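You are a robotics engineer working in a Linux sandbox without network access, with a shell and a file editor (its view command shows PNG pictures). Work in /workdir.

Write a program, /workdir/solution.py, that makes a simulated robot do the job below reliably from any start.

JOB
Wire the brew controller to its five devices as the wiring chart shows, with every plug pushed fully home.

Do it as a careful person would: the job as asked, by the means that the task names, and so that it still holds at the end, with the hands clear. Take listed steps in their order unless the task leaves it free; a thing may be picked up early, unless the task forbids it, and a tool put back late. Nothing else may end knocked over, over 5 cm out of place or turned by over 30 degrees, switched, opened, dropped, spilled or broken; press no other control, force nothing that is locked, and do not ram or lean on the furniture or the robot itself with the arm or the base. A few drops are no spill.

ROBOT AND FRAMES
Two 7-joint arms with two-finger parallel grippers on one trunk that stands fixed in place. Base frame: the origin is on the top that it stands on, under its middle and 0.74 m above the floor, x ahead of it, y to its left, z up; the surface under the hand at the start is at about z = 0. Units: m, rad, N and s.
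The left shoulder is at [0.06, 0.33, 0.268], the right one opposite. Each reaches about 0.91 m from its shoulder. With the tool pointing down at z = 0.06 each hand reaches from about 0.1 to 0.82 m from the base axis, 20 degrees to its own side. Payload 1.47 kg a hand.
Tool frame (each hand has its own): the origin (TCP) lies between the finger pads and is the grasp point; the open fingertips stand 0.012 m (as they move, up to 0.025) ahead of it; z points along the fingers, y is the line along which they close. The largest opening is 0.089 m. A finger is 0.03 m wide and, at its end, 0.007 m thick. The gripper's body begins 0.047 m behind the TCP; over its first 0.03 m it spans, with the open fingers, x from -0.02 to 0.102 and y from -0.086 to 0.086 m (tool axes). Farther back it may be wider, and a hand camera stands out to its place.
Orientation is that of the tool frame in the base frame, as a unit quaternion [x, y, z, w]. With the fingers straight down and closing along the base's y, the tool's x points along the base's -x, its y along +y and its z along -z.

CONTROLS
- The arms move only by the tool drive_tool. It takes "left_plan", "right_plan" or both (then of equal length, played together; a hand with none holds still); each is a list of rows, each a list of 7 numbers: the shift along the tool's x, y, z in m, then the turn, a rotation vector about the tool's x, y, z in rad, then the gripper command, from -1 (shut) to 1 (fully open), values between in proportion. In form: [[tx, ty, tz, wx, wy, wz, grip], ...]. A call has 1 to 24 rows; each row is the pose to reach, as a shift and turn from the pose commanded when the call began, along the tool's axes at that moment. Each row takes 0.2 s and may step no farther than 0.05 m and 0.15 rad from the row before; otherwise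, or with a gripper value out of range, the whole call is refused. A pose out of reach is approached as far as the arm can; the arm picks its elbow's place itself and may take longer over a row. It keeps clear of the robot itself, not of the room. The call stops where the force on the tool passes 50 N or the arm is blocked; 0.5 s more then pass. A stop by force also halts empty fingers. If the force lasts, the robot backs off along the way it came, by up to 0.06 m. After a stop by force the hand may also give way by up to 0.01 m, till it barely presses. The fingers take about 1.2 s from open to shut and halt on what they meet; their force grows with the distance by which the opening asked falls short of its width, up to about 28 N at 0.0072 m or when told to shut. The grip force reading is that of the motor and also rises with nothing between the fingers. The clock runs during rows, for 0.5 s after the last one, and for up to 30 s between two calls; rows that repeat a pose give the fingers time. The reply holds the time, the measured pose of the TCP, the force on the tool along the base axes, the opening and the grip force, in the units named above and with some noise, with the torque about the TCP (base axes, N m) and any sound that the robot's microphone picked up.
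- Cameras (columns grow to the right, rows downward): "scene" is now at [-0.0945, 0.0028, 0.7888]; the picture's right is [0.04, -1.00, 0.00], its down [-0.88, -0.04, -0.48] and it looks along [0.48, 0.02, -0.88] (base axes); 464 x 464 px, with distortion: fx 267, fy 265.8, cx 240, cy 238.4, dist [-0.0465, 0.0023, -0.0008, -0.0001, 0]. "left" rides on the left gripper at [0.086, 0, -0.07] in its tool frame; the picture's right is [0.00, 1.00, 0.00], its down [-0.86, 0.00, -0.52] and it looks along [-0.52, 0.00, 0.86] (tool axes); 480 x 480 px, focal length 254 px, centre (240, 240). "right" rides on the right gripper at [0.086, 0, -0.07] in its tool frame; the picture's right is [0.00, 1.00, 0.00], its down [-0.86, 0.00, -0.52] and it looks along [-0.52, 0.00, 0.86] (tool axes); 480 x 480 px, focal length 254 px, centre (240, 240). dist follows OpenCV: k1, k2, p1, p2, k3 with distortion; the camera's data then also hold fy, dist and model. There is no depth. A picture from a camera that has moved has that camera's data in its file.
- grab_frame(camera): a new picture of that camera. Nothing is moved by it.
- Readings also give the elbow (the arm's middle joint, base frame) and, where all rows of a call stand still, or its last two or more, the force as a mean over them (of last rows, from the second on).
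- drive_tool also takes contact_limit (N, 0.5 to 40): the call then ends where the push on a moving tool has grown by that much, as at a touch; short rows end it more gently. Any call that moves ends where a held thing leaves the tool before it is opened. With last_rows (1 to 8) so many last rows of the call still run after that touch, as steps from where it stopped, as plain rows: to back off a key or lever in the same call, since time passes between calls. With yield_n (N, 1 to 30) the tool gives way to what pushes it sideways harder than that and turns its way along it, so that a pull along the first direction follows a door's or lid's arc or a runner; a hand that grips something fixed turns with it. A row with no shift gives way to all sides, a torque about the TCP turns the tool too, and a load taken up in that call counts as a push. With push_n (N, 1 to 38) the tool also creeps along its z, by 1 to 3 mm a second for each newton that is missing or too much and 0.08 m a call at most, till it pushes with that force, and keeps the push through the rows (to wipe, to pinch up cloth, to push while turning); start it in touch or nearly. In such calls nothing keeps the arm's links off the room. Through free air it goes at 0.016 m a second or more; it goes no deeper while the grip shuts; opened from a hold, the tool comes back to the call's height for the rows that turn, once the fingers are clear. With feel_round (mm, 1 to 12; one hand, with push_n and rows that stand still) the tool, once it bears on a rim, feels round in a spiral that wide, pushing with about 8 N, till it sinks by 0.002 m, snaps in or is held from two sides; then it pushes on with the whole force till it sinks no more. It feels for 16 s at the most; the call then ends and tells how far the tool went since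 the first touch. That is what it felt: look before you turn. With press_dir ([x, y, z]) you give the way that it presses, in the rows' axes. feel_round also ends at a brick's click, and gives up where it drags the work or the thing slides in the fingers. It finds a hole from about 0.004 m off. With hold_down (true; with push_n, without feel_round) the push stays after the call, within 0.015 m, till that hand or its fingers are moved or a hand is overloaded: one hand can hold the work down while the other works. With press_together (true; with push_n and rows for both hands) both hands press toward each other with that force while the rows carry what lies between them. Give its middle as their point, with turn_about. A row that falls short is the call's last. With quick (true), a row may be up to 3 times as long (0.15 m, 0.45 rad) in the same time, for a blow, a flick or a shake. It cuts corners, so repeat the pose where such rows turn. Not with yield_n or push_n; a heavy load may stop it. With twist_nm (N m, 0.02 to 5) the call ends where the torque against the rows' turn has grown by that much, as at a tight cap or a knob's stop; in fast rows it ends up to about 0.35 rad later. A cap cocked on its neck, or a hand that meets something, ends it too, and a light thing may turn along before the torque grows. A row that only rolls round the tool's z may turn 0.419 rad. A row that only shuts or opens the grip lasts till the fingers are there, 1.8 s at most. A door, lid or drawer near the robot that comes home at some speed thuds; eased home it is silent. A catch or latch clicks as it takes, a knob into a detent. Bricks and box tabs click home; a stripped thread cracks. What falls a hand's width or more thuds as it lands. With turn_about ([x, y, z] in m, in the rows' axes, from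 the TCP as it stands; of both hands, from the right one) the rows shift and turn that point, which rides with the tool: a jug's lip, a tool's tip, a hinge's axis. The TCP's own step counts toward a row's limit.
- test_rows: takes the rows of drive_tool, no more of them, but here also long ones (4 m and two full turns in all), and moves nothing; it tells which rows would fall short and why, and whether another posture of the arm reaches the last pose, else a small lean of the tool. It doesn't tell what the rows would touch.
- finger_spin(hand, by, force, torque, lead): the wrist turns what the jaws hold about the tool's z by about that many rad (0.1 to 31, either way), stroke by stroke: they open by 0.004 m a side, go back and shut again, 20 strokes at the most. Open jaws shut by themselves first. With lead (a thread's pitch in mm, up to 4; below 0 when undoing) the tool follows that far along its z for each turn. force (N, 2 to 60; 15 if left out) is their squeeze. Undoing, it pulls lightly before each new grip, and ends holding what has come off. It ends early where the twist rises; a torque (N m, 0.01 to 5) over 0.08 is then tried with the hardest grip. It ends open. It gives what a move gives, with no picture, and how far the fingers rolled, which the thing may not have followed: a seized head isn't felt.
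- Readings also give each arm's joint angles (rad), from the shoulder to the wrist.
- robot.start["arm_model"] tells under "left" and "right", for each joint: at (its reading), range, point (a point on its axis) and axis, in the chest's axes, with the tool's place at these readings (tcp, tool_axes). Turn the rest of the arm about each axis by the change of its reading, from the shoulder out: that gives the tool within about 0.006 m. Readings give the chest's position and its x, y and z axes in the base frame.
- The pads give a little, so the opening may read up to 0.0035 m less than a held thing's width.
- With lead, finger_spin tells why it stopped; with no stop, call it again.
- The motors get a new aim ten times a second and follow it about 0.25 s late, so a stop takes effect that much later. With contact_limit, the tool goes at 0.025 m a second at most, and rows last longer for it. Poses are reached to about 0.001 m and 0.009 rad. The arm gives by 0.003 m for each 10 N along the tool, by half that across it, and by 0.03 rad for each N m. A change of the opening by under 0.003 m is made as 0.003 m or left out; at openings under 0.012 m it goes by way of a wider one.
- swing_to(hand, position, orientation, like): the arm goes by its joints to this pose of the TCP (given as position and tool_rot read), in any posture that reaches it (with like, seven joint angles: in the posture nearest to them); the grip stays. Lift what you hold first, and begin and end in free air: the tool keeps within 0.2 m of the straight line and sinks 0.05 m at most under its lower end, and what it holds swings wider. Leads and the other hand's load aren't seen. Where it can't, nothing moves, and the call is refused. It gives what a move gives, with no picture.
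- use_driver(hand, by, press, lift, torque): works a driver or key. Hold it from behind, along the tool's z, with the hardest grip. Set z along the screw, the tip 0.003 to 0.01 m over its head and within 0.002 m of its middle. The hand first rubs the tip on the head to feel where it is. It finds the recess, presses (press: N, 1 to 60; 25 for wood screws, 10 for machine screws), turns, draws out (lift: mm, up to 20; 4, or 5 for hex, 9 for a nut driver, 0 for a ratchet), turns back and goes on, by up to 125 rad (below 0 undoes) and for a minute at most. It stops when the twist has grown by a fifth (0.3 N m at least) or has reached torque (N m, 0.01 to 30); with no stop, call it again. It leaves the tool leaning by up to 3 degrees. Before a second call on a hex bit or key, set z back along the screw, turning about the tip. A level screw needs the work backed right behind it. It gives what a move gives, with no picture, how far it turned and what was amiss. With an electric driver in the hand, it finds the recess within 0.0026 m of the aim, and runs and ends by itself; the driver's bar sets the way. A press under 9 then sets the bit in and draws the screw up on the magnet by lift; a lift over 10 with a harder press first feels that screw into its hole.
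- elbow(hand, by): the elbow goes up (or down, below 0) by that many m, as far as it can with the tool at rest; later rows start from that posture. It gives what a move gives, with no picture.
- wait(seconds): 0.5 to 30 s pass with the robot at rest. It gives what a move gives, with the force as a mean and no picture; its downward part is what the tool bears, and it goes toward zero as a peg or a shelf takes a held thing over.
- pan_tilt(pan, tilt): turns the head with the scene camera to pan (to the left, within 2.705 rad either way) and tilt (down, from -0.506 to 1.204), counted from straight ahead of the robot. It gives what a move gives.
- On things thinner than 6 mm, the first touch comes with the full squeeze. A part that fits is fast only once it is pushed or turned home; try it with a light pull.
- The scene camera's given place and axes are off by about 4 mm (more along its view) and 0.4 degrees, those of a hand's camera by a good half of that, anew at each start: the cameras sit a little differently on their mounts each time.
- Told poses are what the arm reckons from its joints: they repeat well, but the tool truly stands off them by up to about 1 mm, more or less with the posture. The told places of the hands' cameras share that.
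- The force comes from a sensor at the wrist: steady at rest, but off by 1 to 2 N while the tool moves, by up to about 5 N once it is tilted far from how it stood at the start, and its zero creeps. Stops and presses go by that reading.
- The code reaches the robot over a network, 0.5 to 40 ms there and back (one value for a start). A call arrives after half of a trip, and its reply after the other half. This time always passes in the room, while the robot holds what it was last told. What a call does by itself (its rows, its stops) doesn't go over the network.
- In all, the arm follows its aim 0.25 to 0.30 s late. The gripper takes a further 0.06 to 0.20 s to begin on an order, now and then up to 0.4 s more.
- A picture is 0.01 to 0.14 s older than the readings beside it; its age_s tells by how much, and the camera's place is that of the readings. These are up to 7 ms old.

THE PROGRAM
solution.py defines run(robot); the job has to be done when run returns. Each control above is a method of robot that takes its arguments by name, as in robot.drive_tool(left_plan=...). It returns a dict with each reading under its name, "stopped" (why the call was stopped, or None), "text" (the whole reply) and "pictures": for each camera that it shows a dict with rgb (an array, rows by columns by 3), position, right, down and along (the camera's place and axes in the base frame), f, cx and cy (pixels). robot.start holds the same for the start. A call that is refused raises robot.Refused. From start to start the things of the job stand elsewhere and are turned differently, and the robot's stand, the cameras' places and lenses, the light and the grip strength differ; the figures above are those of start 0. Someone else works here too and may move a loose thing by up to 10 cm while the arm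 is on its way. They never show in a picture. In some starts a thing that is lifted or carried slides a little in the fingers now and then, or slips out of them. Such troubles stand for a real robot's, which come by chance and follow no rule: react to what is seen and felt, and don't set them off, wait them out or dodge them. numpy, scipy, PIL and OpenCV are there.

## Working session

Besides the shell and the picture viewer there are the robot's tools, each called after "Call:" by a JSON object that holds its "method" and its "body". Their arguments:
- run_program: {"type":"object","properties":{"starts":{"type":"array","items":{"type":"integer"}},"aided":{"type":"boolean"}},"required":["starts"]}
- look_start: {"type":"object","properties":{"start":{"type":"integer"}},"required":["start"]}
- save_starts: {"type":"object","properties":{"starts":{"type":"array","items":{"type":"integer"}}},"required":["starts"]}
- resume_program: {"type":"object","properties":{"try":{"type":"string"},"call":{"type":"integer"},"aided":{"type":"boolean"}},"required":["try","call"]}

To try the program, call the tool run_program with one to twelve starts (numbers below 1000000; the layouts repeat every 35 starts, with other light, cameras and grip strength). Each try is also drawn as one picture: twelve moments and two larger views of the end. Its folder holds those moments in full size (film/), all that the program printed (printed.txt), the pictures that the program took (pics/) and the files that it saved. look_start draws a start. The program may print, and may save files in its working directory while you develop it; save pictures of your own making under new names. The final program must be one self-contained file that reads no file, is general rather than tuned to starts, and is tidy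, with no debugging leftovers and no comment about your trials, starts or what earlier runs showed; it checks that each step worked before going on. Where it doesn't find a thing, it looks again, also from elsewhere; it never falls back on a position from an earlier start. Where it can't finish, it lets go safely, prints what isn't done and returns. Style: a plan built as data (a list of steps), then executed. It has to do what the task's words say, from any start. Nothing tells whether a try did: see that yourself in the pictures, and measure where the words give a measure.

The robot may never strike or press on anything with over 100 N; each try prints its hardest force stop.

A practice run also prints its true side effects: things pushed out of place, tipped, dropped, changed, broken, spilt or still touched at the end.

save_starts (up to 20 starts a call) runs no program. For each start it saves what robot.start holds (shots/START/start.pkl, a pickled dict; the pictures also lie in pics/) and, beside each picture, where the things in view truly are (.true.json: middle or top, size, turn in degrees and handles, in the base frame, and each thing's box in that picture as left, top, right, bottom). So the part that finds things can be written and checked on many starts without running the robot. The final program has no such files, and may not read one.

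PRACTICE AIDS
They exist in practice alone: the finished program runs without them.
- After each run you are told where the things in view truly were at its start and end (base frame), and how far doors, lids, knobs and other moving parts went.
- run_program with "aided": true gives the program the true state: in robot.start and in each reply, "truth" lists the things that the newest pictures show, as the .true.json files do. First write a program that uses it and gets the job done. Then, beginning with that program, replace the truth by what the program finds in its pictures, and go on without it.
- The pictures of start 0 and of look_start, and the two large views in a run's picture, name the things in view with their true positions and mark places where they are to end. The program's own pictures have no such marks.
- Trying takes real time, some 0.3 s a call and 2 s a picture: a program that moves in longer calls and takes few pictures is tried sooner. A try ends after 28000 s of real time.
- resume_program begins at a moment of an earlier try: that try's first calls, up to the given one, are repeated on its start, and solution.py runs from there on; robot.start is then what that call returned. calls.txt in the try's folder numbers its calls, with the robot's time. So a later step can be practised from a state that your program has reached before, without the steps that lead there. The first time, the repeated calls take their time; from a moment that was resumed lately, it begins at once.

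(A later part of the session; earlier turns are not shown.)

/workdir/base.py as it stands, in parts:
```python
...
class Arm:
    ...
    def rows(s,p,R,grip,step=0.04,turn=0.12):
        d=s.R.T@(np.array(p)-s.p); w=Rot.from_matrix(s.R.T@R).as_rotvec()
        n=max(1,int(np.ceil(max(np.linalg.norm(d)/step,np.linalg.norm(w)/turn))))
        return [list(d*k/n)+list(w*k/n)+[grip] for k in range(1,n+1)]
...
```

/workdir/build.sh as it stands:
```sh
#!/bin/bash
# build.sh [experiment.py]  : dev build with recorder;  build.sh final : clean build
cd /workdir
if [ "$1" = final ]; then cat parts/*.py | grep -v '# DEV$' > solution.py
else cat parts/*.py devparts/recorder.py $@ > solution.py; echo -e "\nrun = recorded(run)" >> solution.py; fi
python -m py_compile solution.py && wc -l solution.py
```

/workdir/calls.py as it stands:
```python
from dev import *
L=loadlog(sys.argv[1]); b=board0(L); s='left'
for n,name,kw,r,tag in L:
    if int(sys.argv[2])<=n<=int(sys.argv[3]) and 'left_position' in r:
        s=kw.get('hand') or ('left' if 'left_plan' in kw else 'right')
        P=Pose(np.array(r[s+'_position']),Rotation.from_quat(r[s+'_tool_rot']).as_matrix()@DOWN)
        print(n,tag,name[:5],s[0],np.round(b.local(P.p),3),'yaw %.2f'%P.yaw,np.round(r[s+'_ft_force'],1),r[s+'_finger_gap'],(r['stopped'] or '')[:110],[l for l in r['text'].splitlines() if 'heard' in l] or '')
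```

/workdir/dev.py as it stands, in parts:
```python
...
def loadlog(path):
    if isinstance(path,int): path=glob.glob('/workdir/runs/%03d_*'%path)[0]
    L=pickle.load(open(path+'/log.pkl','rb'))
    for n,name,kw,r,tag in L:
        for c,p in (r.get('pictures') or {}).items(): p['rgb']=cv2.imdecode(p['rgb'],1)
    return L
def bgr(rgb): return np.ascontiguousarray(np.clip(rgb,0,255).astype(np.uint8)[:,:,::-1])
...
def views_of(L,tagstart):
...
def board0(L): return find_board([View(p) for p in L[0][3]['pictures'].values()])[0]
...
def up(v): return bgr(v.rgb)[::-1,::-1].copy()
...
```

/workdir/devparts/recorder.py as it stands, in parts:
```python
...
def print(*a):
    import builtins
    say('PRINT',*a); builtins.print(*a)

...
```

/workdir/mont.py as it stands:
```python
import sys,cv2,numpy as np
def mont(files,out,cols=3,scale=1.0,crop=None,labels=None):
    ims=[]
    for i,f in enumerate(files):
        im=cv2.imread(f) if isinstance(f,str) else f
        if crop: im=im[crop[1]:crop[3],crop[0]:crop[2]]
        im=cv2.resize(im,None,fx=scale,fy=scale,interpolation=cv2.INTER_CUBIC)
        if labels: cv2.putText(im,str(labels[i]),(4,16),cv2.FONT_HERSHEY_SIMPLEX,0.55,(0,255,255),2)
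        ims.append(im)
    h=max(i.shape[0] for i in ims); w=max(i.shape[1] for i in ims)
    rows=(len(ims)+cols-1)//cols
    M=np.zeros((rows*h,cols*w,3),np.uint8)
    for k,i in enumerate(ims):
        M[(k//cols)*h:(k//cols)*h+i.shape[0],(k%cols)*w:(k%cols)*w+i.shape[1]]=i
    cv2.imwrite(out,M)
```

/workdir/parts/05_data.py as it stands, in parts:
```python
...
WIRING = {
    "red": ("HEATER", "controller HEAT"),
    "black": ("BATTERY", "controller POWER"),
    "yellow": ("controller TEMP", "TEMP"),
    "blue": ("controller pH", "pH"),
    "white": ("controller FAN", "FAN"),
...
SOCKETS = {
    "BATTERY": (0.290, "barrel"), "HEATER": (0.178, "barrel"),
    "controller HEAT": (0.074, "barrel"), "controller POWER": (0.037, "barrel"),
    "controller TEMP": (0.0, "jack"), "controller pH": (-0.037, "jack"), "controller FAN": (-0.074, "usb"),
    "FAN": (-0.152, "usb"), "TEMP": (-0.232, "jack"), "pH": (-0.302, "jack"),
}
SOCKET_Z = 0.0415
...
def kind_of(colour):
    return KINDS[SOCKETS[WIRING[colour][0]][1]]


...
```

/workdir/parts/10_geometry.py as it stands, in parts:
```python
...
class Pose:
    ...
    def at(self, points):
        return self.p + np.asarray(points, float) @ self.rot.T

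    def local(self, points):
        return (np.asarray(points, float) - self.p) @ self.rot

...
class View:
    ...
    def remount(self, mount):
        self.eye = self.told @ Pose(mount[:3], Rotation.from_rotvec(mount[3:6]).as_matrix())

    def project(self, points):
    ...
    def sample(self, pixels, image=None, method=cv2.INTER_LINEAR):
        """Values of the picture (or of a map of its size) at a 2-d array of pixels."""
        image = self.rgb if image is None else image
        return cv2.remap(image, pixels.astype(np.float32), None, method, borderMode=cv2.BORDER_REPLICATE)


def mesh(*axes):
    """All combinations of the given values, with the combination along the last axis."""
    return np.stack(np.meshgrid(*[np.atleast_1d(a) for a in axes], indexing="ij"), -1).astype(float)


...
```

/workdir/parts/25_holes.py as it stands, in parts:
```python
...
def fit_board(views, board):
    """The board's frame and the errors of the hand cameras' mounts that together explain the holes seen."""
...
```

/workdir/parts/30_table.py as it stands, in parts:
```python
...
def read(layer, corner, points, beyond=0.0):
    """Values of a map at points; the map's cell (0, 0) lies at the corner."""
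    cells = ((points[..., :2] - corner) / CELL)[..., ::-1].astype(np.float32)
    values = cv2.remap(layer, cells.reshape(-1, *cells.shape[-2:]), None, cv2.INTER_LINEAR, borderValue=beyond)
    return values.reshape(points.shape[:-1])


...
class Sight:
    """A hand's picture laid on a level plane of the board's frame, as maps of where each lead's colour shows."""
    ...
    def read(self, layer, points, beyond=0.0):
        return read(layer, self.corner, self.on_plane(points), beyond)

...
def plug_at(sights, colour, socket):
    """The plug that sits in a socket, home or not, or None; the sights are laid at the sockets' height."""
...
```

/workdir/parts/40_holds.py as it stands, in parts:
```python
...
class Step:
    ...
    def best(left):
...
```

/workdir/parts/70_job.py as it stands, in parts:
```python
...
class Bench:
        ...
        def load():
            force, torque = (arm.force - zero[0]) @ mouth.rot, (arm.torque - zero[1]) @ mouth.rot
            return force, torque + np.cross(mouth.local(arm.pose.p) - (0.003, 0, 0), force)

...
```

```bash
cd /workdir && ./build.sh
```

```text
1621 solution.py
```

Call:
{"method": "run_program", "body": {"starts": [59,80,38,50], "aided": true}}

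```text
start 59: the program ran to its end; ended at 1304 s after 742 calls; force stops 0; side effects: none; picture: runs/028_start59/film.png
truly, at the start (base frame, m): red lead middle [0.204, 0.18, 0.003]; red plug middle [0.318, 0.248, 0.007], turned -74.0 degrees; red plug middle [0.333, 0.191, 0.007], turned -66.0 degrees; black lead middle [0.311, 0.205, 0.003]; black plug middle [0.436, 0.248, 0.007], turned -83.0 degrees; black plug middle [0.443, 0.181, 0.007], turned -84.0 degrees; blue lead middle [0.352, 0.009, 0.003]; blue plug middle [0.464, 0.086, 0.007], turned -69.0 degrees; blue plug middle [0.485, 0.021, 0.007], turned -75.0 degrees; white lead middle [0.322, -0.088, 0.003]; white plug middle [0.439, -0.022, 0.007], turned -70.0 degrees; white plug middle [0.453, -0.087, 0.007], turned -81.0 degrees; yellow lead middle [0.321, -0.294, 0.003]; yellow plug middle [0.423, -0.205, 0.007], turned -64.0 degrees; yellow plug middle [0.453, -0.266, 0.007], turned -64.0 degrees; airlock bell middle [0.355, 0.435, 0.019], turned -90.0 degrees
truly, at the end (base frame, m): red lead middle [0.377, 0.166, 0.019]; red plug middle [0.502, 0.228, 0.043], turned -90.0 degrees; red plug middle [0.502, 0.124, 0.042], turned -90.0 degrees; black lead middle [0.39, 0.215, 0.022]; black plug middle [0.501, 0.34, 0.041], turned -89.0 degrees; black plug middle [0.502, 0.087, 0.042], turned -90.0 degrees; blue lead middle [0.391, -0.119, 0.025]; blue plug middle [0.504, 0.013, 0.042], turned -90.0 degrees; blue plug middle [0.504, -0.252, 0.042], turned -90.0 degrees; white lead middle [0.376, -0.062, 0.018]; white plug middle [0.501, -0.024, 0.042], turned -90.0 degrees; white plug middle [0.501, -0.102, 0.042], turned -90.0 degrees; yellow lead middle [0.386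, -0.068, 0.023]; yellow plug middle [0.504, 0.05, 0.042], turned -90.0 degrees; yellow plug middle [0.504, -0.182, 0.042], turned -90.0 degrees; airlock bell middle [0.355, 0.435, 0.019], turned -90.0 degrees
The red plug for controller HEAT needs another try: the fingers can't get down round the lead.
All ten plugs are home.

start 80: the program ran to its end; ended at 1202 s after 707 calls; force stops 0; side effects: none; picture: runs/028_start80/film.png
truly, at the start (base frame, m): red lead middle [0.287, 0.328, 0.003]; red plug middle [0.416, 0.361, 0.007], turned -91.0 degrees; red plug middle [0.415, 0.293, 0.007], turned -91.0 degrees; black lead middle [0.217, 0.064, 0.003]; black plug middle [0.34, 0.115, 0.007], turned -82.0 degrees; black plug middle [0.348, 0.047, 0.007], turned -82.0 degrees; blue lead middle [0.346, 0.011, 0.005]; blue plug middle [0.459, 0.08, 0.007], turned -72.0 degrees; blue plug middle [0.481, 0.015, 0.007], turned -72.0 degrees; white lead middle [0.325, -0.071, 0.003]; white plug middle [0.45, -0.025, 0.007], turned -85.0 degrees; white plug middle [0.456, -0.093, 0.007], turned -85.0 degrees; yellow lead middle [0.337, -0.294, 0.003]; yellow plug middle [0.427, -0.194, 0.007], turned -56.0 degrees; yellow plug middle [0.465, -0.251, 0.007], turned -57.0 degrees; airlock bell middle [0.355, 0.435, 0.019], turned -90.0 degrees
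truly, at the end (base frame, m): red lead middle [0.394, 0.163, 0.017]; red plug middle [0.501, 0.228, 0.042], turned -89.0 degrees; red plug middle [0.502, 0.124, 0.042], turned -91.0 degrees; black lead middle [0.389, 0.211, 0.024]; black plug middle [0.501, 0.34, 0.042], turned -88.0 degrees; black plug middle [0.499, 0.087, 0.043], turned -88.0 degrees; blue lead middle [0.391, -0.115, 0.022]; blue plug middle [0.504, 0.013, 0.042], turned -90.0 degrees; blue plug middle [0.504, -0.252, 0.042], turned -90.0 degrees; white lead middle [0.464, 0.02, 0.037]; white plug middle [0.501, -0.023, 0.042], turned -94.0 degrees; white plug middle [0.501, -0.101, 0.042], turned -92.0 degrees; yellow lead middle [0.391, -0.078, 0.02]; yellow plug middle [0.504, 0.05, 0.042], turned -90.0 degrees; yellow plug middle [0.504, -0.182, 0.042], turned -90.0 degrees; airlock bell middle [0.355, 0.435, 0.019], turned -90.0 degrees
The black plug for BATTERY needs another try: the fingers don't hold the lead as they should.
All ten plugs are home.

start 38: the program ran to its end; ended at 1049 s after 653 calls; force stops 0; side effects: none; picture: runs/028_start38/film.png
truly, at the start (base frame, m): red lead middle [0.297, 0.262, 0.005]; red plug middle [0.387, 0.359, 0.007], turned -53.0 degrees; red plug middle [0.421, 0.306, 0.007], turned -57.0 degrees; black lead middle [0.303, 0.259, 0.004]; black plug middle [0.443, 0.252, 0.007], turned -106.0 degrees; black plug middle [0.408, 0.188, 0.007], turned -105.0 degrees; blue lead middle [0.271, 0.131, 0.003]; blue plug middle [0.405, 0.146, 0.007], turned -98.0 degrees; blue plug middle [0.395, 0.078, 0.007], turned -98.0 degrees; white lead middle [0.202, 0.007, 0.003]; white plug middle [0.324, 0.061, 0.007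], turned -81.0 degrees; white plug middle [0.334, -0.007, 0.007], turned -81.0 degrees; yellow lead middle [0.241, -0.284, 0.003]; yellow plug middle [0.332, -0.184, 0.007], turned -57.0 degrees; yellow plug middle [0.369, -0.242, 0.007], turned -57.0 degrees; airlock bell middle [0.395, 0.435, 0.019], turned -90.0 degrees
truly, at the end (base frame, m): red lead middle [0.326, 0.17, 0.018]; red plug middle [0.452, 0.228, 0.042], turned -90.0 degrees; red plug middle [0.452, 0.124, 0.042], turned -90.0 degrees; black lead middle [0.34, 0.212, 0.021]; black plug middle [0.452, 0.34, 0.042], turned -90.0 degrees; black plug middle [0.452, 0.087, 0.042], turned -91.0 degrees; blue lead middle [0.377, -0.119, 0.033]; blue plug middle [0.454, 0.013, 0.042], turned -89.0 degrees; blue plug middle [0.454, -0.252, 0.042], turned -90.0 degrees; white lead middle [0.326, -0.069, 0.019]; white plug middle [0.451, -0.024, 0.042], turned -90.0 degrees; white plug middle [0.451, -0.102, 0.042], turned -89.0 degrees; yellow lead middle [0.338, -0.068, 0.018]; yellow plug middle [0.454, 0.05, 0.042], turned -90.0 degrees; yellow plug middle [0.454, -0.182, 0.042], turned -90.0 degrees; airlock bell middle [0.395, 0.435, 0.019], turned -90.0 degrees
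The red plug for HEATER needs another try: the fingers can't get down round the lead.
All ten plugs are home.

start 50: the program ran to its end; ended at 1374 s after 787 calls; force stops 0; side effects: none; picture: runs/028_start50/film.png
truly, at the start (base frame, m): red lead middle [0.247, 0.162, 0.004]; red plug middle [0.383, 0.196, 0.007], turned -87.0 degrees; red plug middle [0.367, 0.107, 0.007], turned -92.0 degrees; black lead middle [0.346, 0.11, 0.003]; black plug middle [0.454, 0.176, 0.007], turned -82.0 degrees; black plug middle [0.483, 0.113, 0.007], turned -73.0 degrees; blue lead middle [0.329, -0.009, 0.003]; blue plug middle [0.461, 0.022, 0.007], turned -92.0 degrees; blue plug middle [0.459, -0.046, 0.007], turned -92.0 degrees; white lead middle [0.321, -0.118, 0.003]; white plug middle [0.449, -0.082, 0.007], turned -89.0 degrees; white plug middle [0.45, -0.15, 0.007], turned -89.0 degrees; yellow lead middle [0.255, -0.304, 0.003]; yellow plug middle [0.35, -0.208, 0.007], turned -59.0 degrees; yellow plug middle [0.384, -0.267, 0.007], turned -59.0 degrees; airlock bell middle [0.445, 0.385, 0.019], turned -90.0 degrees
truly, at the end (base frame, m): red lead middle [0.377, 0.117, 0.017]; red plug middle [0.502, 0.178, 0.042], turned -90.0 degrees; red plug middle [0.502, 0.074, 0.042], turned -90.0 degrees; black lead middle [0.39, 0.164, 0.022]; black plug middle [0.502, 0.29, 0.042], turned -90.0 degrees; black plug middle [0.502, 0.037, 0.042], turned -90.0 degrees; blue lead middle [0.391, -0.169, 0.024]; blue plug middle [0.504, -0.037, 0.042], turned -90.0 degrees; blue plug middle [0.504, -0.302, 0.042], turned -90.0 degrees; white lead middle [0.376, -0.107, 0.018]; white plug middle [0.501, -0.074, 0.042], turned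 -90.0 degrees; white plug middle [0.501, -0.152, 0.042], turned -90.0 degrees; yellow lead middle [0.394, -0.131, 0.025]; yellow plug middle [0.504, 0.0, 0.042], turned -132.0 degrees; yellow plug middle [0.504, -0.232, 0.042], turned -90.0 degrees; airlock bell middle [0.355, 0.385, 0.019], turned -90.0 degrees
All ten plugs are home.
```

```bash
cd /workdir && python brief.py 028 80 50; grep -n -B12 -A3 -E 'SEATED' runs/028_start80/dev.txt | grep -A16 'black controller POWER' | cut -c1-220; tail -3 runs/028_start80/dev.txt | cut -c1-600
```

```text
##### 028_start50
board 0.7546 [0.5146, -0.0004, -0.0] 0.0003 15 |   .
354 yellow cTEMP [-0.1525, -0.1988] 0.45  | right cost 2.88 mess 0.00 cord 0.054 z 0.001     to [-0.207, -0.188]  
399 yellow cTEMP [-0.1597, -0.2268] -1.0  | right cost 3.18 mess 0.00 cord 0.054 z 0.001     to [-0.195, -0.18]  
563 black cPOWER [-0.0201, 0.1177] 0.31  | left cost 2.28 mess 0.00 cord 0.030 z 0.001     to [-0.115, 0.097]  
plain 10
##### 028_start80
board 0.7094 [0.5141, 0.0491, 0.0] 0.0 15 |   .
42 yellow cTEMP [-0.0777, -0.238] 0.59  | right cost 2.54 mess 0.00 grip -0.020     to [-0.144, -0.218]  
263 white cFAN [-0.053, -0.0762] 0.08  | right cost 0.10 mess 0.00 grip -0.020     to None  snag 308 [-0.014, -0.0725, 0.079] [-4.9, -0.0998, 4.8]
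530 black cPOWER [-0.1407, -0.0601] -0.07  | left cost 0.80 mess 0.05 grip -0.032     to None  touch [0.8, 0.9, -1.0] felt [5.8, 1.8, 3.0] pushed [16.9, 1.0, 6.4] [0.1, -4.2, -0.2] [-34.5, 1.3, 4.0] ['heard: snap']
586 black BATTERY [-0.1624, 0.0645] 0.2  | left cost 2.52 mess 0.07 grip -0.032  (-0.03, 0.0, 0.0)   to None  the fingers don't hold the lead as they should.
616 black BATTERY [-0.1352, 0.0862] 0.45  | left cost 2.46 mess 0.00 cord 0.054 z 0.001     to [-0.224, 0.048]  
652 black BATTERY [-0.1479, 0.0795] 0.36  | left cost 2.98 mess 0.31 grip -0.043 tight    to None  touch [2.3, 0.6, 0.0] felt [9.5, -0.1, -1.6] pushed [11.0, 1.0, -3.5] [0.1, 0.3, -0.1] [-19.9, 1.6, 4.6] ['heard: snap']
plain 7
81-== 530 black controller POWER [-0.1407, -0.0601] -0.07  unseen []
82-  choose 536 left cost 0.94 mess 0.06 grip -0.032     to None
83-  seen black 0.56 tilt 90 err [-2.8, -1.2, -0.5] 3
84-  choose 541 left cost 0.80 mess 0.05 grip -0.032     to None
85-  gap 0.0133 [0.0, -0.0003, -0.0003]
86-   touch [0.8, 0.9, -1.0] [-0.1, 0.2, 0.5] [2.4, -0.2, -1.2] 
87-   felt [5.8, 1.8, 3.0] [-0.1, 2.1, 0.1] [-9.5, 3.0, -9.4] 
88-   pushed [16.9, 1.0, 6.4] [0.1, -4.2, -0.2] [-34.5, 1.3, 4.0] ['heard: snap']
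89:SEATED 575 ['HEATER', 'controller HEAT', 'controller POWER', 'controller TEMP', 'TEMP', 'controller pH', 'pH', 'controller FAN', 'FAN']
90-== 586 black BATTERY [-0.1624, 0.0645] 0.2  unseen []
91-  choose 593 left cost 2.62 mess 0.07 grip -0.032  (-0.03, 0.0, 0.0)   to None
92-  seen black 0.72 tilt 90 err [-0.1, -0.9, -0.5] 0
93-  choose 597 left cost 2.52 mess 0.07 grip -0.032  (-0.03, 0.0, 0.0)   to None
94-  gap 0.0031 [0.0004, -0.0001, -0.0001]
95-PRINT The black plug for BATTERY needs another try: the fingers don't hold the lead as they should.
96-== 616 black BATTERY [-0.1352, 0.0862] 0.45  unseen []
97-  choose 626 left cost 2.53 mess 0.00 cord 0.054 z 0.001     to [-0.225, 0.05]
SEATED 695 ['HEATER', 'controller HEAT', 'BATTERY', 'controller POWER', 'controller TEMP', 'TEMP', 'controller pH', 'pH', 'controller FAN', 'FAN']
seat 706 ('HEATER', 0.0005, 0.85) ('controller HEAT', 0.0005, 0.84) ('BATTERY', 0.0005, 0.78) ('controller POWER', 0.0015, 0.75) ('controller TEMP', 0.0035, 0.71) ('TEMP', 0.0005, 0.69) ('controller pH', -0.0005, 0.88) ('pH', -0.0005, 0.89) ('controller FAN', -0.0005, 0.92) ('FAN', 0.0015, 0.84)
PRINT All ten plugs are home.
```

```bash
cd /workdir && python calls.py runs/028_start80 300 314 | cut -c1-170; python calls.py runs/028_start80 542 577 | cut -c1-170; python - <<'E'
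from dev import *
L=loadlog('runs/028_start80')
V=[v for t in ('survey','ready','close','side') for v in views_of(L,t)]; V.sort(key=lambda v:v.n)
print([(v.n,v.tag) for v in V if 280<v.n<330 or 515<v.n<590 or v.n>695])
E
```

```text
300 push drive r [-0.02  -0.076  0.065] yaw 0.00 [-23.3  -2.    2.6] 0.0172  
301 push drive r [-0.02  -0.076  0.065] yaw 0.00 [-24.9  -1.9   2.4] 0.0172  ['heard: snap']
302 push drive r [-0.019 -0.076  0.065] yaw -0.00 [-27.   -2.3   2.1] 0.0168  
303 push drive r [-0.019 -0.077  0.065] yaw 0.00 [-13.5   3.7  -5.8] 0.0168  
304 push drive r [-0.019 -0.077  0.064] yaw 0.00 [-9.6  3.5 -4.6] 0.0168  
305 push drive r [-0.019 -0.076  0.064] yaw -0.00 [-6.1  3.  -6.2] 0.0168  
306 push drive r [-0.02  -0.076  0.064] yaw -0.00 [-7.5  0.4 -2.3] 0.0168  
307 letgo drive r [-0.02  -0.076  0.064] yaw -0.00 [-0.1 -0.3  0. ] 0.0261  
308 letgo drive r [-0.015 -0.076  0.079] yaw -0.01 [-4.8 -0.3  4.9] 0.0261 stopped in row 2 (right hand): the force on the tool changed by as much as was asked; the comma
309 letgo drive r [-0.042 -0.078  0.104] yaw -0.01 [ 0.  -0.2  0. ] 0.0261  
310 letgo drive r [-0.043 -0.078  0.27 ] yaw -0.01 [0.1 0.  0.2] 0.0261  
311 survey swing r [-0.029 -0.254  0.24 ] yaw 0.00 [ 0.4 -0.3  0.2] 0.0261  
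312 survey drive r [-0.029 -0.253  0.24 ] yaw 0.00 [ 0.  -0.3  0. ] 0.0261  
314 survey swing r [-0.032 -0.004  0.24 ] yaw -0.00 [ 0.4 -0.5  0.2] 0.0261  
542 take drive l [-0.173 -0.064  0.11 ] yaw -0.13 [0.6 0.  1.1] 0.025  
543 take drive l [-0.173 -0.063  0.11 ] yaw -0.13 [0.5 0.  0.7] 0.025  
544 take drive l [-0.173 -0.064  0.028] yaw -0.12 [ 0.2 -0.1  0.7] 0.025  
545 take drive l [-0.173 -0.064  0.028] yaw -0.12 [ 0.  -0.2  0.6] 0.0133  
546 take drive l [-0.207 -0.06   0.03 ] yaw -0.12 [ 1.  -0.3  0.3] 0.0133 stopped in row 3 (left hand): the force on the tool changed by as much as was asked; the command
547 take drive l [-0.21  -0.059  0.03 ] yaw -0.12 [ 2.9 -0.6  0.7] 0.0133 stopped in row 1 (left hand): the force on the tool changed by as much as was asked; the command
548 take drive l [-0.213 -0.059  0.089] yaw -0.12 [ 5.3 -0.5 -1.1] 0.0133  
549 carry drive l [-0.071  0.033  0.093] yaw -0.00 [-0.4 -1.4 -0.6] 0.0133  
550 carry drive l [-0.054  0.034  0.062] yaw 0.01 [ 0.3 -0.4  0. ] 0.0133  
551 carry drive l [-0.054  0.033  0.063] yaw -0.00 [-0.1 -0.2  0.1] 0.0133  
552 carry drive l [-0.054  0.034  0.062] yaw -0.00 [ 0.2 -0.2  0. ] 0.0133  
553 carry drive l [-0.055  0.034  0.063] yaw 0.00 [-0.1 -0.3  0. ] 0.0133  
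554 carry drive l [-0.053  0.034  0.062] yaw -0.00 [ 0.1 -0.2 -0.2] 0.0133  
556 push drive l [-0.044  0.034  0.062] yaw 0.01 [ 2.5 -0.4 -1.4] 0.0133 stopped in row 6 (left hand): the force on the tool changed by as much as was asked; the commande
557 push drive l [-0.039  0.035  0.067] yaw 0.00 [-9.4  2.8 -9.6] 0.0133  
558 push drive l [-0.04   0.035  0.066] yaw 0.00 [-14.1   3.3  -4.3] 0.0129  
559 push drive l [-0.04   0.035  0.064] yaw -0.00 [-17.    2.5  -0.7] 0.0133  
560 push drive l [-0.04   0.034  0.064] yaw 0.00 [-19.1   2.6  -0.6] 0.0133  
561 push drive l [-0.039  0.034  0.064] yaw -0.00 [-22.4   2.1   0.5] 0.0133  
562 push drive l [-0.039  0.034  0.064] yaw 0.00 [-28.4   3.3   4.3] 0.0133  
563 push drive l [-0.038  0.034  0.064] yaw -0.00 [-27.8   1.7   2.7] 0.0133  
564 push drive l [-0.037  0.034  0.064] yaw 0.00 [-31.1   2.1   2.6] 0.0133  
565 push drive l [-0.036  0.034  0.064] yaw 0.00 [-32.1   2.    2.2] 0.0133  
566 push drive l [-0.036  0.034  0.064] yaw -0.00 [-33.8   1.2   3.5] 0.0133  
567 push drive l [-0.035  0.035  0.064] yaw -0.01 [-36.2   1.    3.1] 0.0133  
568 push drive l [-0.03   0.035  0.065] yaw 0.00 [-30.6   1.7   1.9] 0.0133  ['heard: snap']
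569 push drive l [-0.03   0.035  0.066] yaw -0.00 [-34.4   1.1   3.8] 0.0133  
570 push drive l [-0.03   0.035  0.066] yaw -0.00 [-18.5  -2.1  -5.7] 0.0133  
571 push drive l [-0.03   0.035  0.065] yaw -0.00 [-11.   -3.2  -7.9] 0.0133  
572 push drive l [-0.031  0.035  0.065] yaw 0.00 [-9.3 -1.6 -5.6] 0.0133  
573 push drive l [-0.031  0.035  0.065] yaw 0.00 [-6.1 -2.  -5.3] 0.0133  
574 letgo drive l [-0.031  0.035  0.065] yaw 0.00 [ 0.1 -0.1  0.2] 0.0218  
575 letgo drive l [-0.03   0.037  0.275] yaw 0.01 [ 0.  -0.3  0.1] 0.0218  
576 survey swing l [-0.026  0.141  0.2  ] yaw -0.01 [0.2 0.1 0.2] 0.0218  
577 survey swing l [-0.035  0.246  0.24 ] yaw -0.00 [ 0.6  0.4 -0.1] 0.0218  
[(288, 'ready white'), (313, 'survey'), (316, 'survey'), (321, 'survey'), (324, 'side blue'), (328, 'side blue'), (523, 'survey'), (526, 'survey'), (530, 'survey'), (533, 'side black'), (536, 'side black'), (541, 'close black'), (555, 'ready black'), (579, 'survey'), (582, 'survey'), (586, 'survey'), (589, 'side black'), (699, 'survey'), (702, 'survey'), (706, 'survey')]
```

```bash
cd /workdir && python - <<'E'
from dev import *
L=loadlog('runs/028_start80')
V=[v for t in ('survey','ready','close','side') for v in views_of(L,t) if v.n in (288,316,526,541,555,582,702)]; V.sort(key=lambda v:v.n)
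L2=loadlog('runs/028_start50'); W=views_of(L2,'survey')[-2]
V.append(W)
mont([up(v) for v in V],'tmp/a.png',4,1,None,[f'{v.n} {v.tag}' for v in V])
a=cv2.imread('tmp/a.png')
z=[cv2.resize(up(v)[190:350,120:360],None,fx=4,fy=4,interpolation=cv2.INTER_CUBIC) for v in V[-2:]]
cv2.imwrite('tmp/a.png',np.vstack([a,np.hstack(z)]))
E
```

```text
(no output)
```

View /workdir/tmp/a.png

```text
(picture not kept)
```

```bash
cd /workdir && cat > t64.py <<'E'
# collect, for every survey of the logged runs, the three views and the true depth of every seated plug
from dev import *
out=[]
for d in sorted(glob.glob('runs/02[2-8]_*')):
    try: L=loadlog(d)
    except Exception as e: continue
    H=views_of(L,'holes')
    if len(H)<6: continue
    b,mounts,_=fit_board(H,board0(L))
    V=views_of(L,'survey')[-3:]
    for v in V: v.remount(mounts[v.side])
    T={}
    for v in V:
        for t in v.reply.get('truth') or []:
            if t['name'].endswith(' plug'):
                p=b.local(t['centre']); c=t['name'].split()[0]
                for s in WIRING[c]:
                    if abs(p[1]-SOCKETS[s][0])<0.004 and p[2]>0.03 and p[0]>-0.03:
                        T[s]=p[0]+(0.010 if SOCKETS[s][1]=='jack' else 0.0125)
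    for v in V: v.rgb=v.rgb.astype(np.uint8); v.reply=v.last=None
    out.append((d,b,V,T))
    print(d[5:],len(T),{s:round(float(x)*1000,1) for s,x in T.items() if x<-0.0011},end=' | ')
pickle.dump(out,open('tmp/ends.pkl','wb'))
E
python t64.py
```

```text
023_start0 8 {} | 023_start11 10 {'controller POWER': -1.4, 'controller FAN': -1.6, 'FAN': -1.7, 'TEMP': -1.3, 'pH': -1.3} | 023_start12 6 {'pH': -1.7} | 023_start13 8 {} | 023_start14 10 {'HEATER': -1.2, 'controller HEAT': -2.1} | 023_start15 10 {} | 023_start16 10 {'controller FAN': -1.5, 'FAN': -1.6, 'TEMP': -1.2, 'pH': -1.3} | 023_start17 7 {} | 023_start18 10 {'BATTERY': -1.7, 'controller FAN': -1.4, 'FAN': -1.3, 'controller TEMP': -2.0} | 023_start19 10 {} | 025_start0 10 {} | 025_start1 10 {} | 025_start12 10 {'BATTERY': -1.6, 'controller pH': -1.2, 'pH': -1.3, 'controller FAN': -1.7, 'FAN': -1.8, 'controller TEMP': -1.2, 'TEMP': -1.3} | 025_start13 10 {'controller FAN': -1.5} | 025_start17 10 {} | 025_start2 10 {'controller HEAT': -1.3, 'controller FAN': -1.4, 'FAN': -1.5} | 025_start3 10 {} | 025_start4 8 {'controller TEMP': -2.7} | 025_start8 9 {} | 026_start13 10 {} | 026_start17 10 {} | 026_start4 10 {} | 026_start40 10 {'pH': -1.3} | 026_start41 10 {'controller POWER': -1.3, 'controller FAN': -1.4, 'FAN': -1.4} | 026_start42 10 {} | 026_start44 10 {'controller FAN': -1.7, 'FAN': -1.8, 'TEMP': -1.5, 'pH': -1.6} | 026_start45 10 {'pH': -1.7, 'controller FAN': -1.4, 'FAN': -1.7, 'TEMP': -2.4} | 026_start46 10 {'pH': -1.1, 'controller FAN': -1.5, 'FAN': -1.5, 'TEMP': -2.1} | 026_start8 10 {'controller TEMP': -1.2} | 028_start38 10 {} | 028_start50 10 {'controller FAN': -1.1, 'FAN': -1.1} | 028_start59 10 {'BATTERY': -1.3, 'controller FAN': -1.4, 'FAN': -1.4} | 028_start80 10 {'controller POWER': -2.6} | 
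```

```bash
cd /workdir && cat > t65.py <<'E'
from dev import *
E=pickle.load(open('tmp/ends.pkl','rb')); rows=[]
for d,b,V,T in E:
    for v in V: v.rgb=v.rgb.astype(np.float32)
    S=[Sight(v,b,SOCKET_Z) for v in V]
    face=round((b.p[0]-0.414)/0.05)*0.05+0.414
    for s,x in T.items():
        colour=[c for c in WIRING if s in WIRING[c]][0]; k=kind_of(colour)
        true=(b.at((x,SOCKETS[s][0],0))[0]-face)*1000
        p=plug_at(S,colour,s)
        if p is None: continue
        sight=p.sight; best=(0,None)
        for c,layer in sight.soft.items():
            if c==colour: continue
            sides=[sight.read(layer,mesh(np.arange(-0.008,-0.0009,0.001),SOCKETS[s][0]+sg*(k.width/2+np.array([0.002,0.003,0.004,0.005])),SOCKET_Z)[:,:,0]).max(0).mean() for sg in(1,-1)]
            if min(sides)>best[0]: best=(min(sides),c,np.round(sides,2))
        px=sight.view.project(b.at(mesh(np.arange(0.012,-0.06,-0.0004),SOCKETS[s][0]+np.arange(0.03,-0.03,-0.0004),SOCKET_Z)[:,:,0]))
        rows.append((d[5:],s.replace('controller ','c'),true,p.pose.p[0]*1000,best,bgr(sight.view.sample(px,method=cv2.INTER_CUBIC))))
    for v in V: v.rgb=None
pickle.dump(rows,open('tmp/rows.pkl','wb'))
print(len(rows),'true depth pct',np.percentile([r[2] for r in rows],[0,1,2,5,50,95,100]).round(1),'measured-true',np.percentile([r[3]-r[2] for r in rows],[0,2,16,50,84,98,100]).round(1))
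A=sorted(rows,key=lambda r:r[2])[:10]; B=sorted(rows,key=lambda r:-r[4][0])[:20]
for r in A+B: print(r[0],r[1],'true %.1f seen %.1f'%(r[2],r[3]),r[4])
mont([r[5] for r in A+B],'tmp/a.png',10,1.25,None,[r[0][1:3]+r[0][9:]+r[1] for r in A+B])
E
python t65.py
```

```text
303 true depth pct [-2.5 -1.  -1.  -0.5 -0.   0.5  0.5] measured-true [-3.  -2.  -1.  -0.   1.   3.5  4. ]
028_start80 cPOWER true -2.5 seen 1.5 (np.float32(0.35962787), 'white', array([0.36, 0.55], dtype=float32))
025_start13 cFAN true -1.5 seen -0.5 (0, None)
023_start14 cHEAT true -1.5 seen -1.5 (0, None)
026_start45 TEMP true -1.0 seen -1.5 (0, None)
026_start8 cTEMP true -1.0 seen -1.5 (np.float32(7.740403e-06), 'black', array([0.  , 0.02], dtype=float32))
023_start18 cTEMP true -1.0 seen -1.5 (0, None)
026_start46 TEMP true -1.0 seen 2.5 (0, None)
023_start12 pH true -1.0 seen 0.5 (np.float32(0.078793555), 'black', array([0.31, 0.08], dtype=float32))
026_start40 pH true -1.0 seen -1.5 (np.float32(0.08843093), 'black', array([0.47, 0.09], dtype=float32))
025_start17 FAN true -0.5 seen -0.5 (np.float32(0.011296917), 'black', array([0.06, 0.01], dtype=float32))
026_start13 HEATER true 0.5 seen 0.5 (np.float32(0.4131037), 'black', array([0.41, 0.45], dtype=float32))
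028_start80 cPOWER true -2.5 seen 1.5 (np.float32(0.35962787), 'white', array([0.36, 0.55], dtype=float32))
026_start41 FAN true -0.5 seen 0.5 (np.float32(0.28604168), 'black', array([0.39, 0.29], dtype=float32))
023_start12 HEATER true 0.5 seen 0.5 (np.float32(0.28531975), 'black', array([0.56, 0.29], dtype=float32))
023_start14 FAN true -0.5 seen 0.5 (np.float32(0.28347635), 'black', array([0.59, 0.28], dtype=float32))
028_start50 HEATER true 0.5 seen -0.5 (np.float32(0.28335655), 'black', array([0.28, 0.38], dtype=float32))
025_start13 pH true 0.0 seen -0.5 (np.float32(0.23472238), 'black', array([0.31, 0.23], dtype=float32))
028_start59 pH true -0.0 seen 0.5 (np.float32(0.21962473), 'black', array([0.29, 0.22], dtype=float32))
025_start13 HEATER true -0.5 seen -0.5 (np.float32(0.21182907), 'black', array([0.52, 0.21], dtype=float32))
026_start41 HEATER true 0.5 seen -0.5 (np.float32(0.18994333), 'black', array([0.41, 0.19], dtype=float32))
026_start45 FAN true -0.5 seen -0.5 (np.float32(0.18445775), 'black', array([0.21, 0.18], dtype=float32))
026_start41 pH true -0.0 seen -0.5 (np.float32(0.18259594), 'black', array([0.19, 0.18], dtype=float32))
023_start18 pH true -0.0 seen 0.5 (np.float32(0.17363343), 'black', array([0.19, 0.17], dtype=float32))
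023_start14 pH true 0.0 seen -0.5 (np.float32(0.16961077), 'black', array([0.27, 0.17], dtype=float32))
026_start46 pH true 0.0 seen -0.5 (np.float32(0.16831127), 'black', array([0.23, 0.17], dtype=float32))
023_start16 pH true -0.0 seen -0.5 (np.float32(0.15284286), 'black', array([0.29, 0.15], dtype=float32))
025_start12 HEATER true 0.5 seen -0.5 (np.float32(0.14737083), 'black', array([0.48, 0.15], dtype=float32))
023_start11 pH true -0.0 seen -0.5 (np.float32(0.1418035), 'black', array([0.14, 0.35], dtype=float32))
023_start13 HEATER true 0.5 seen -0.5 (np.float32(0.14029941), 'black', array([0.32, 0.14], dtype=float32))
026_start45 pH true -0.0 seen -1.5 (np.float32(0.13816078), 'black', array([0.23, 0.14], dtype=float32))
```

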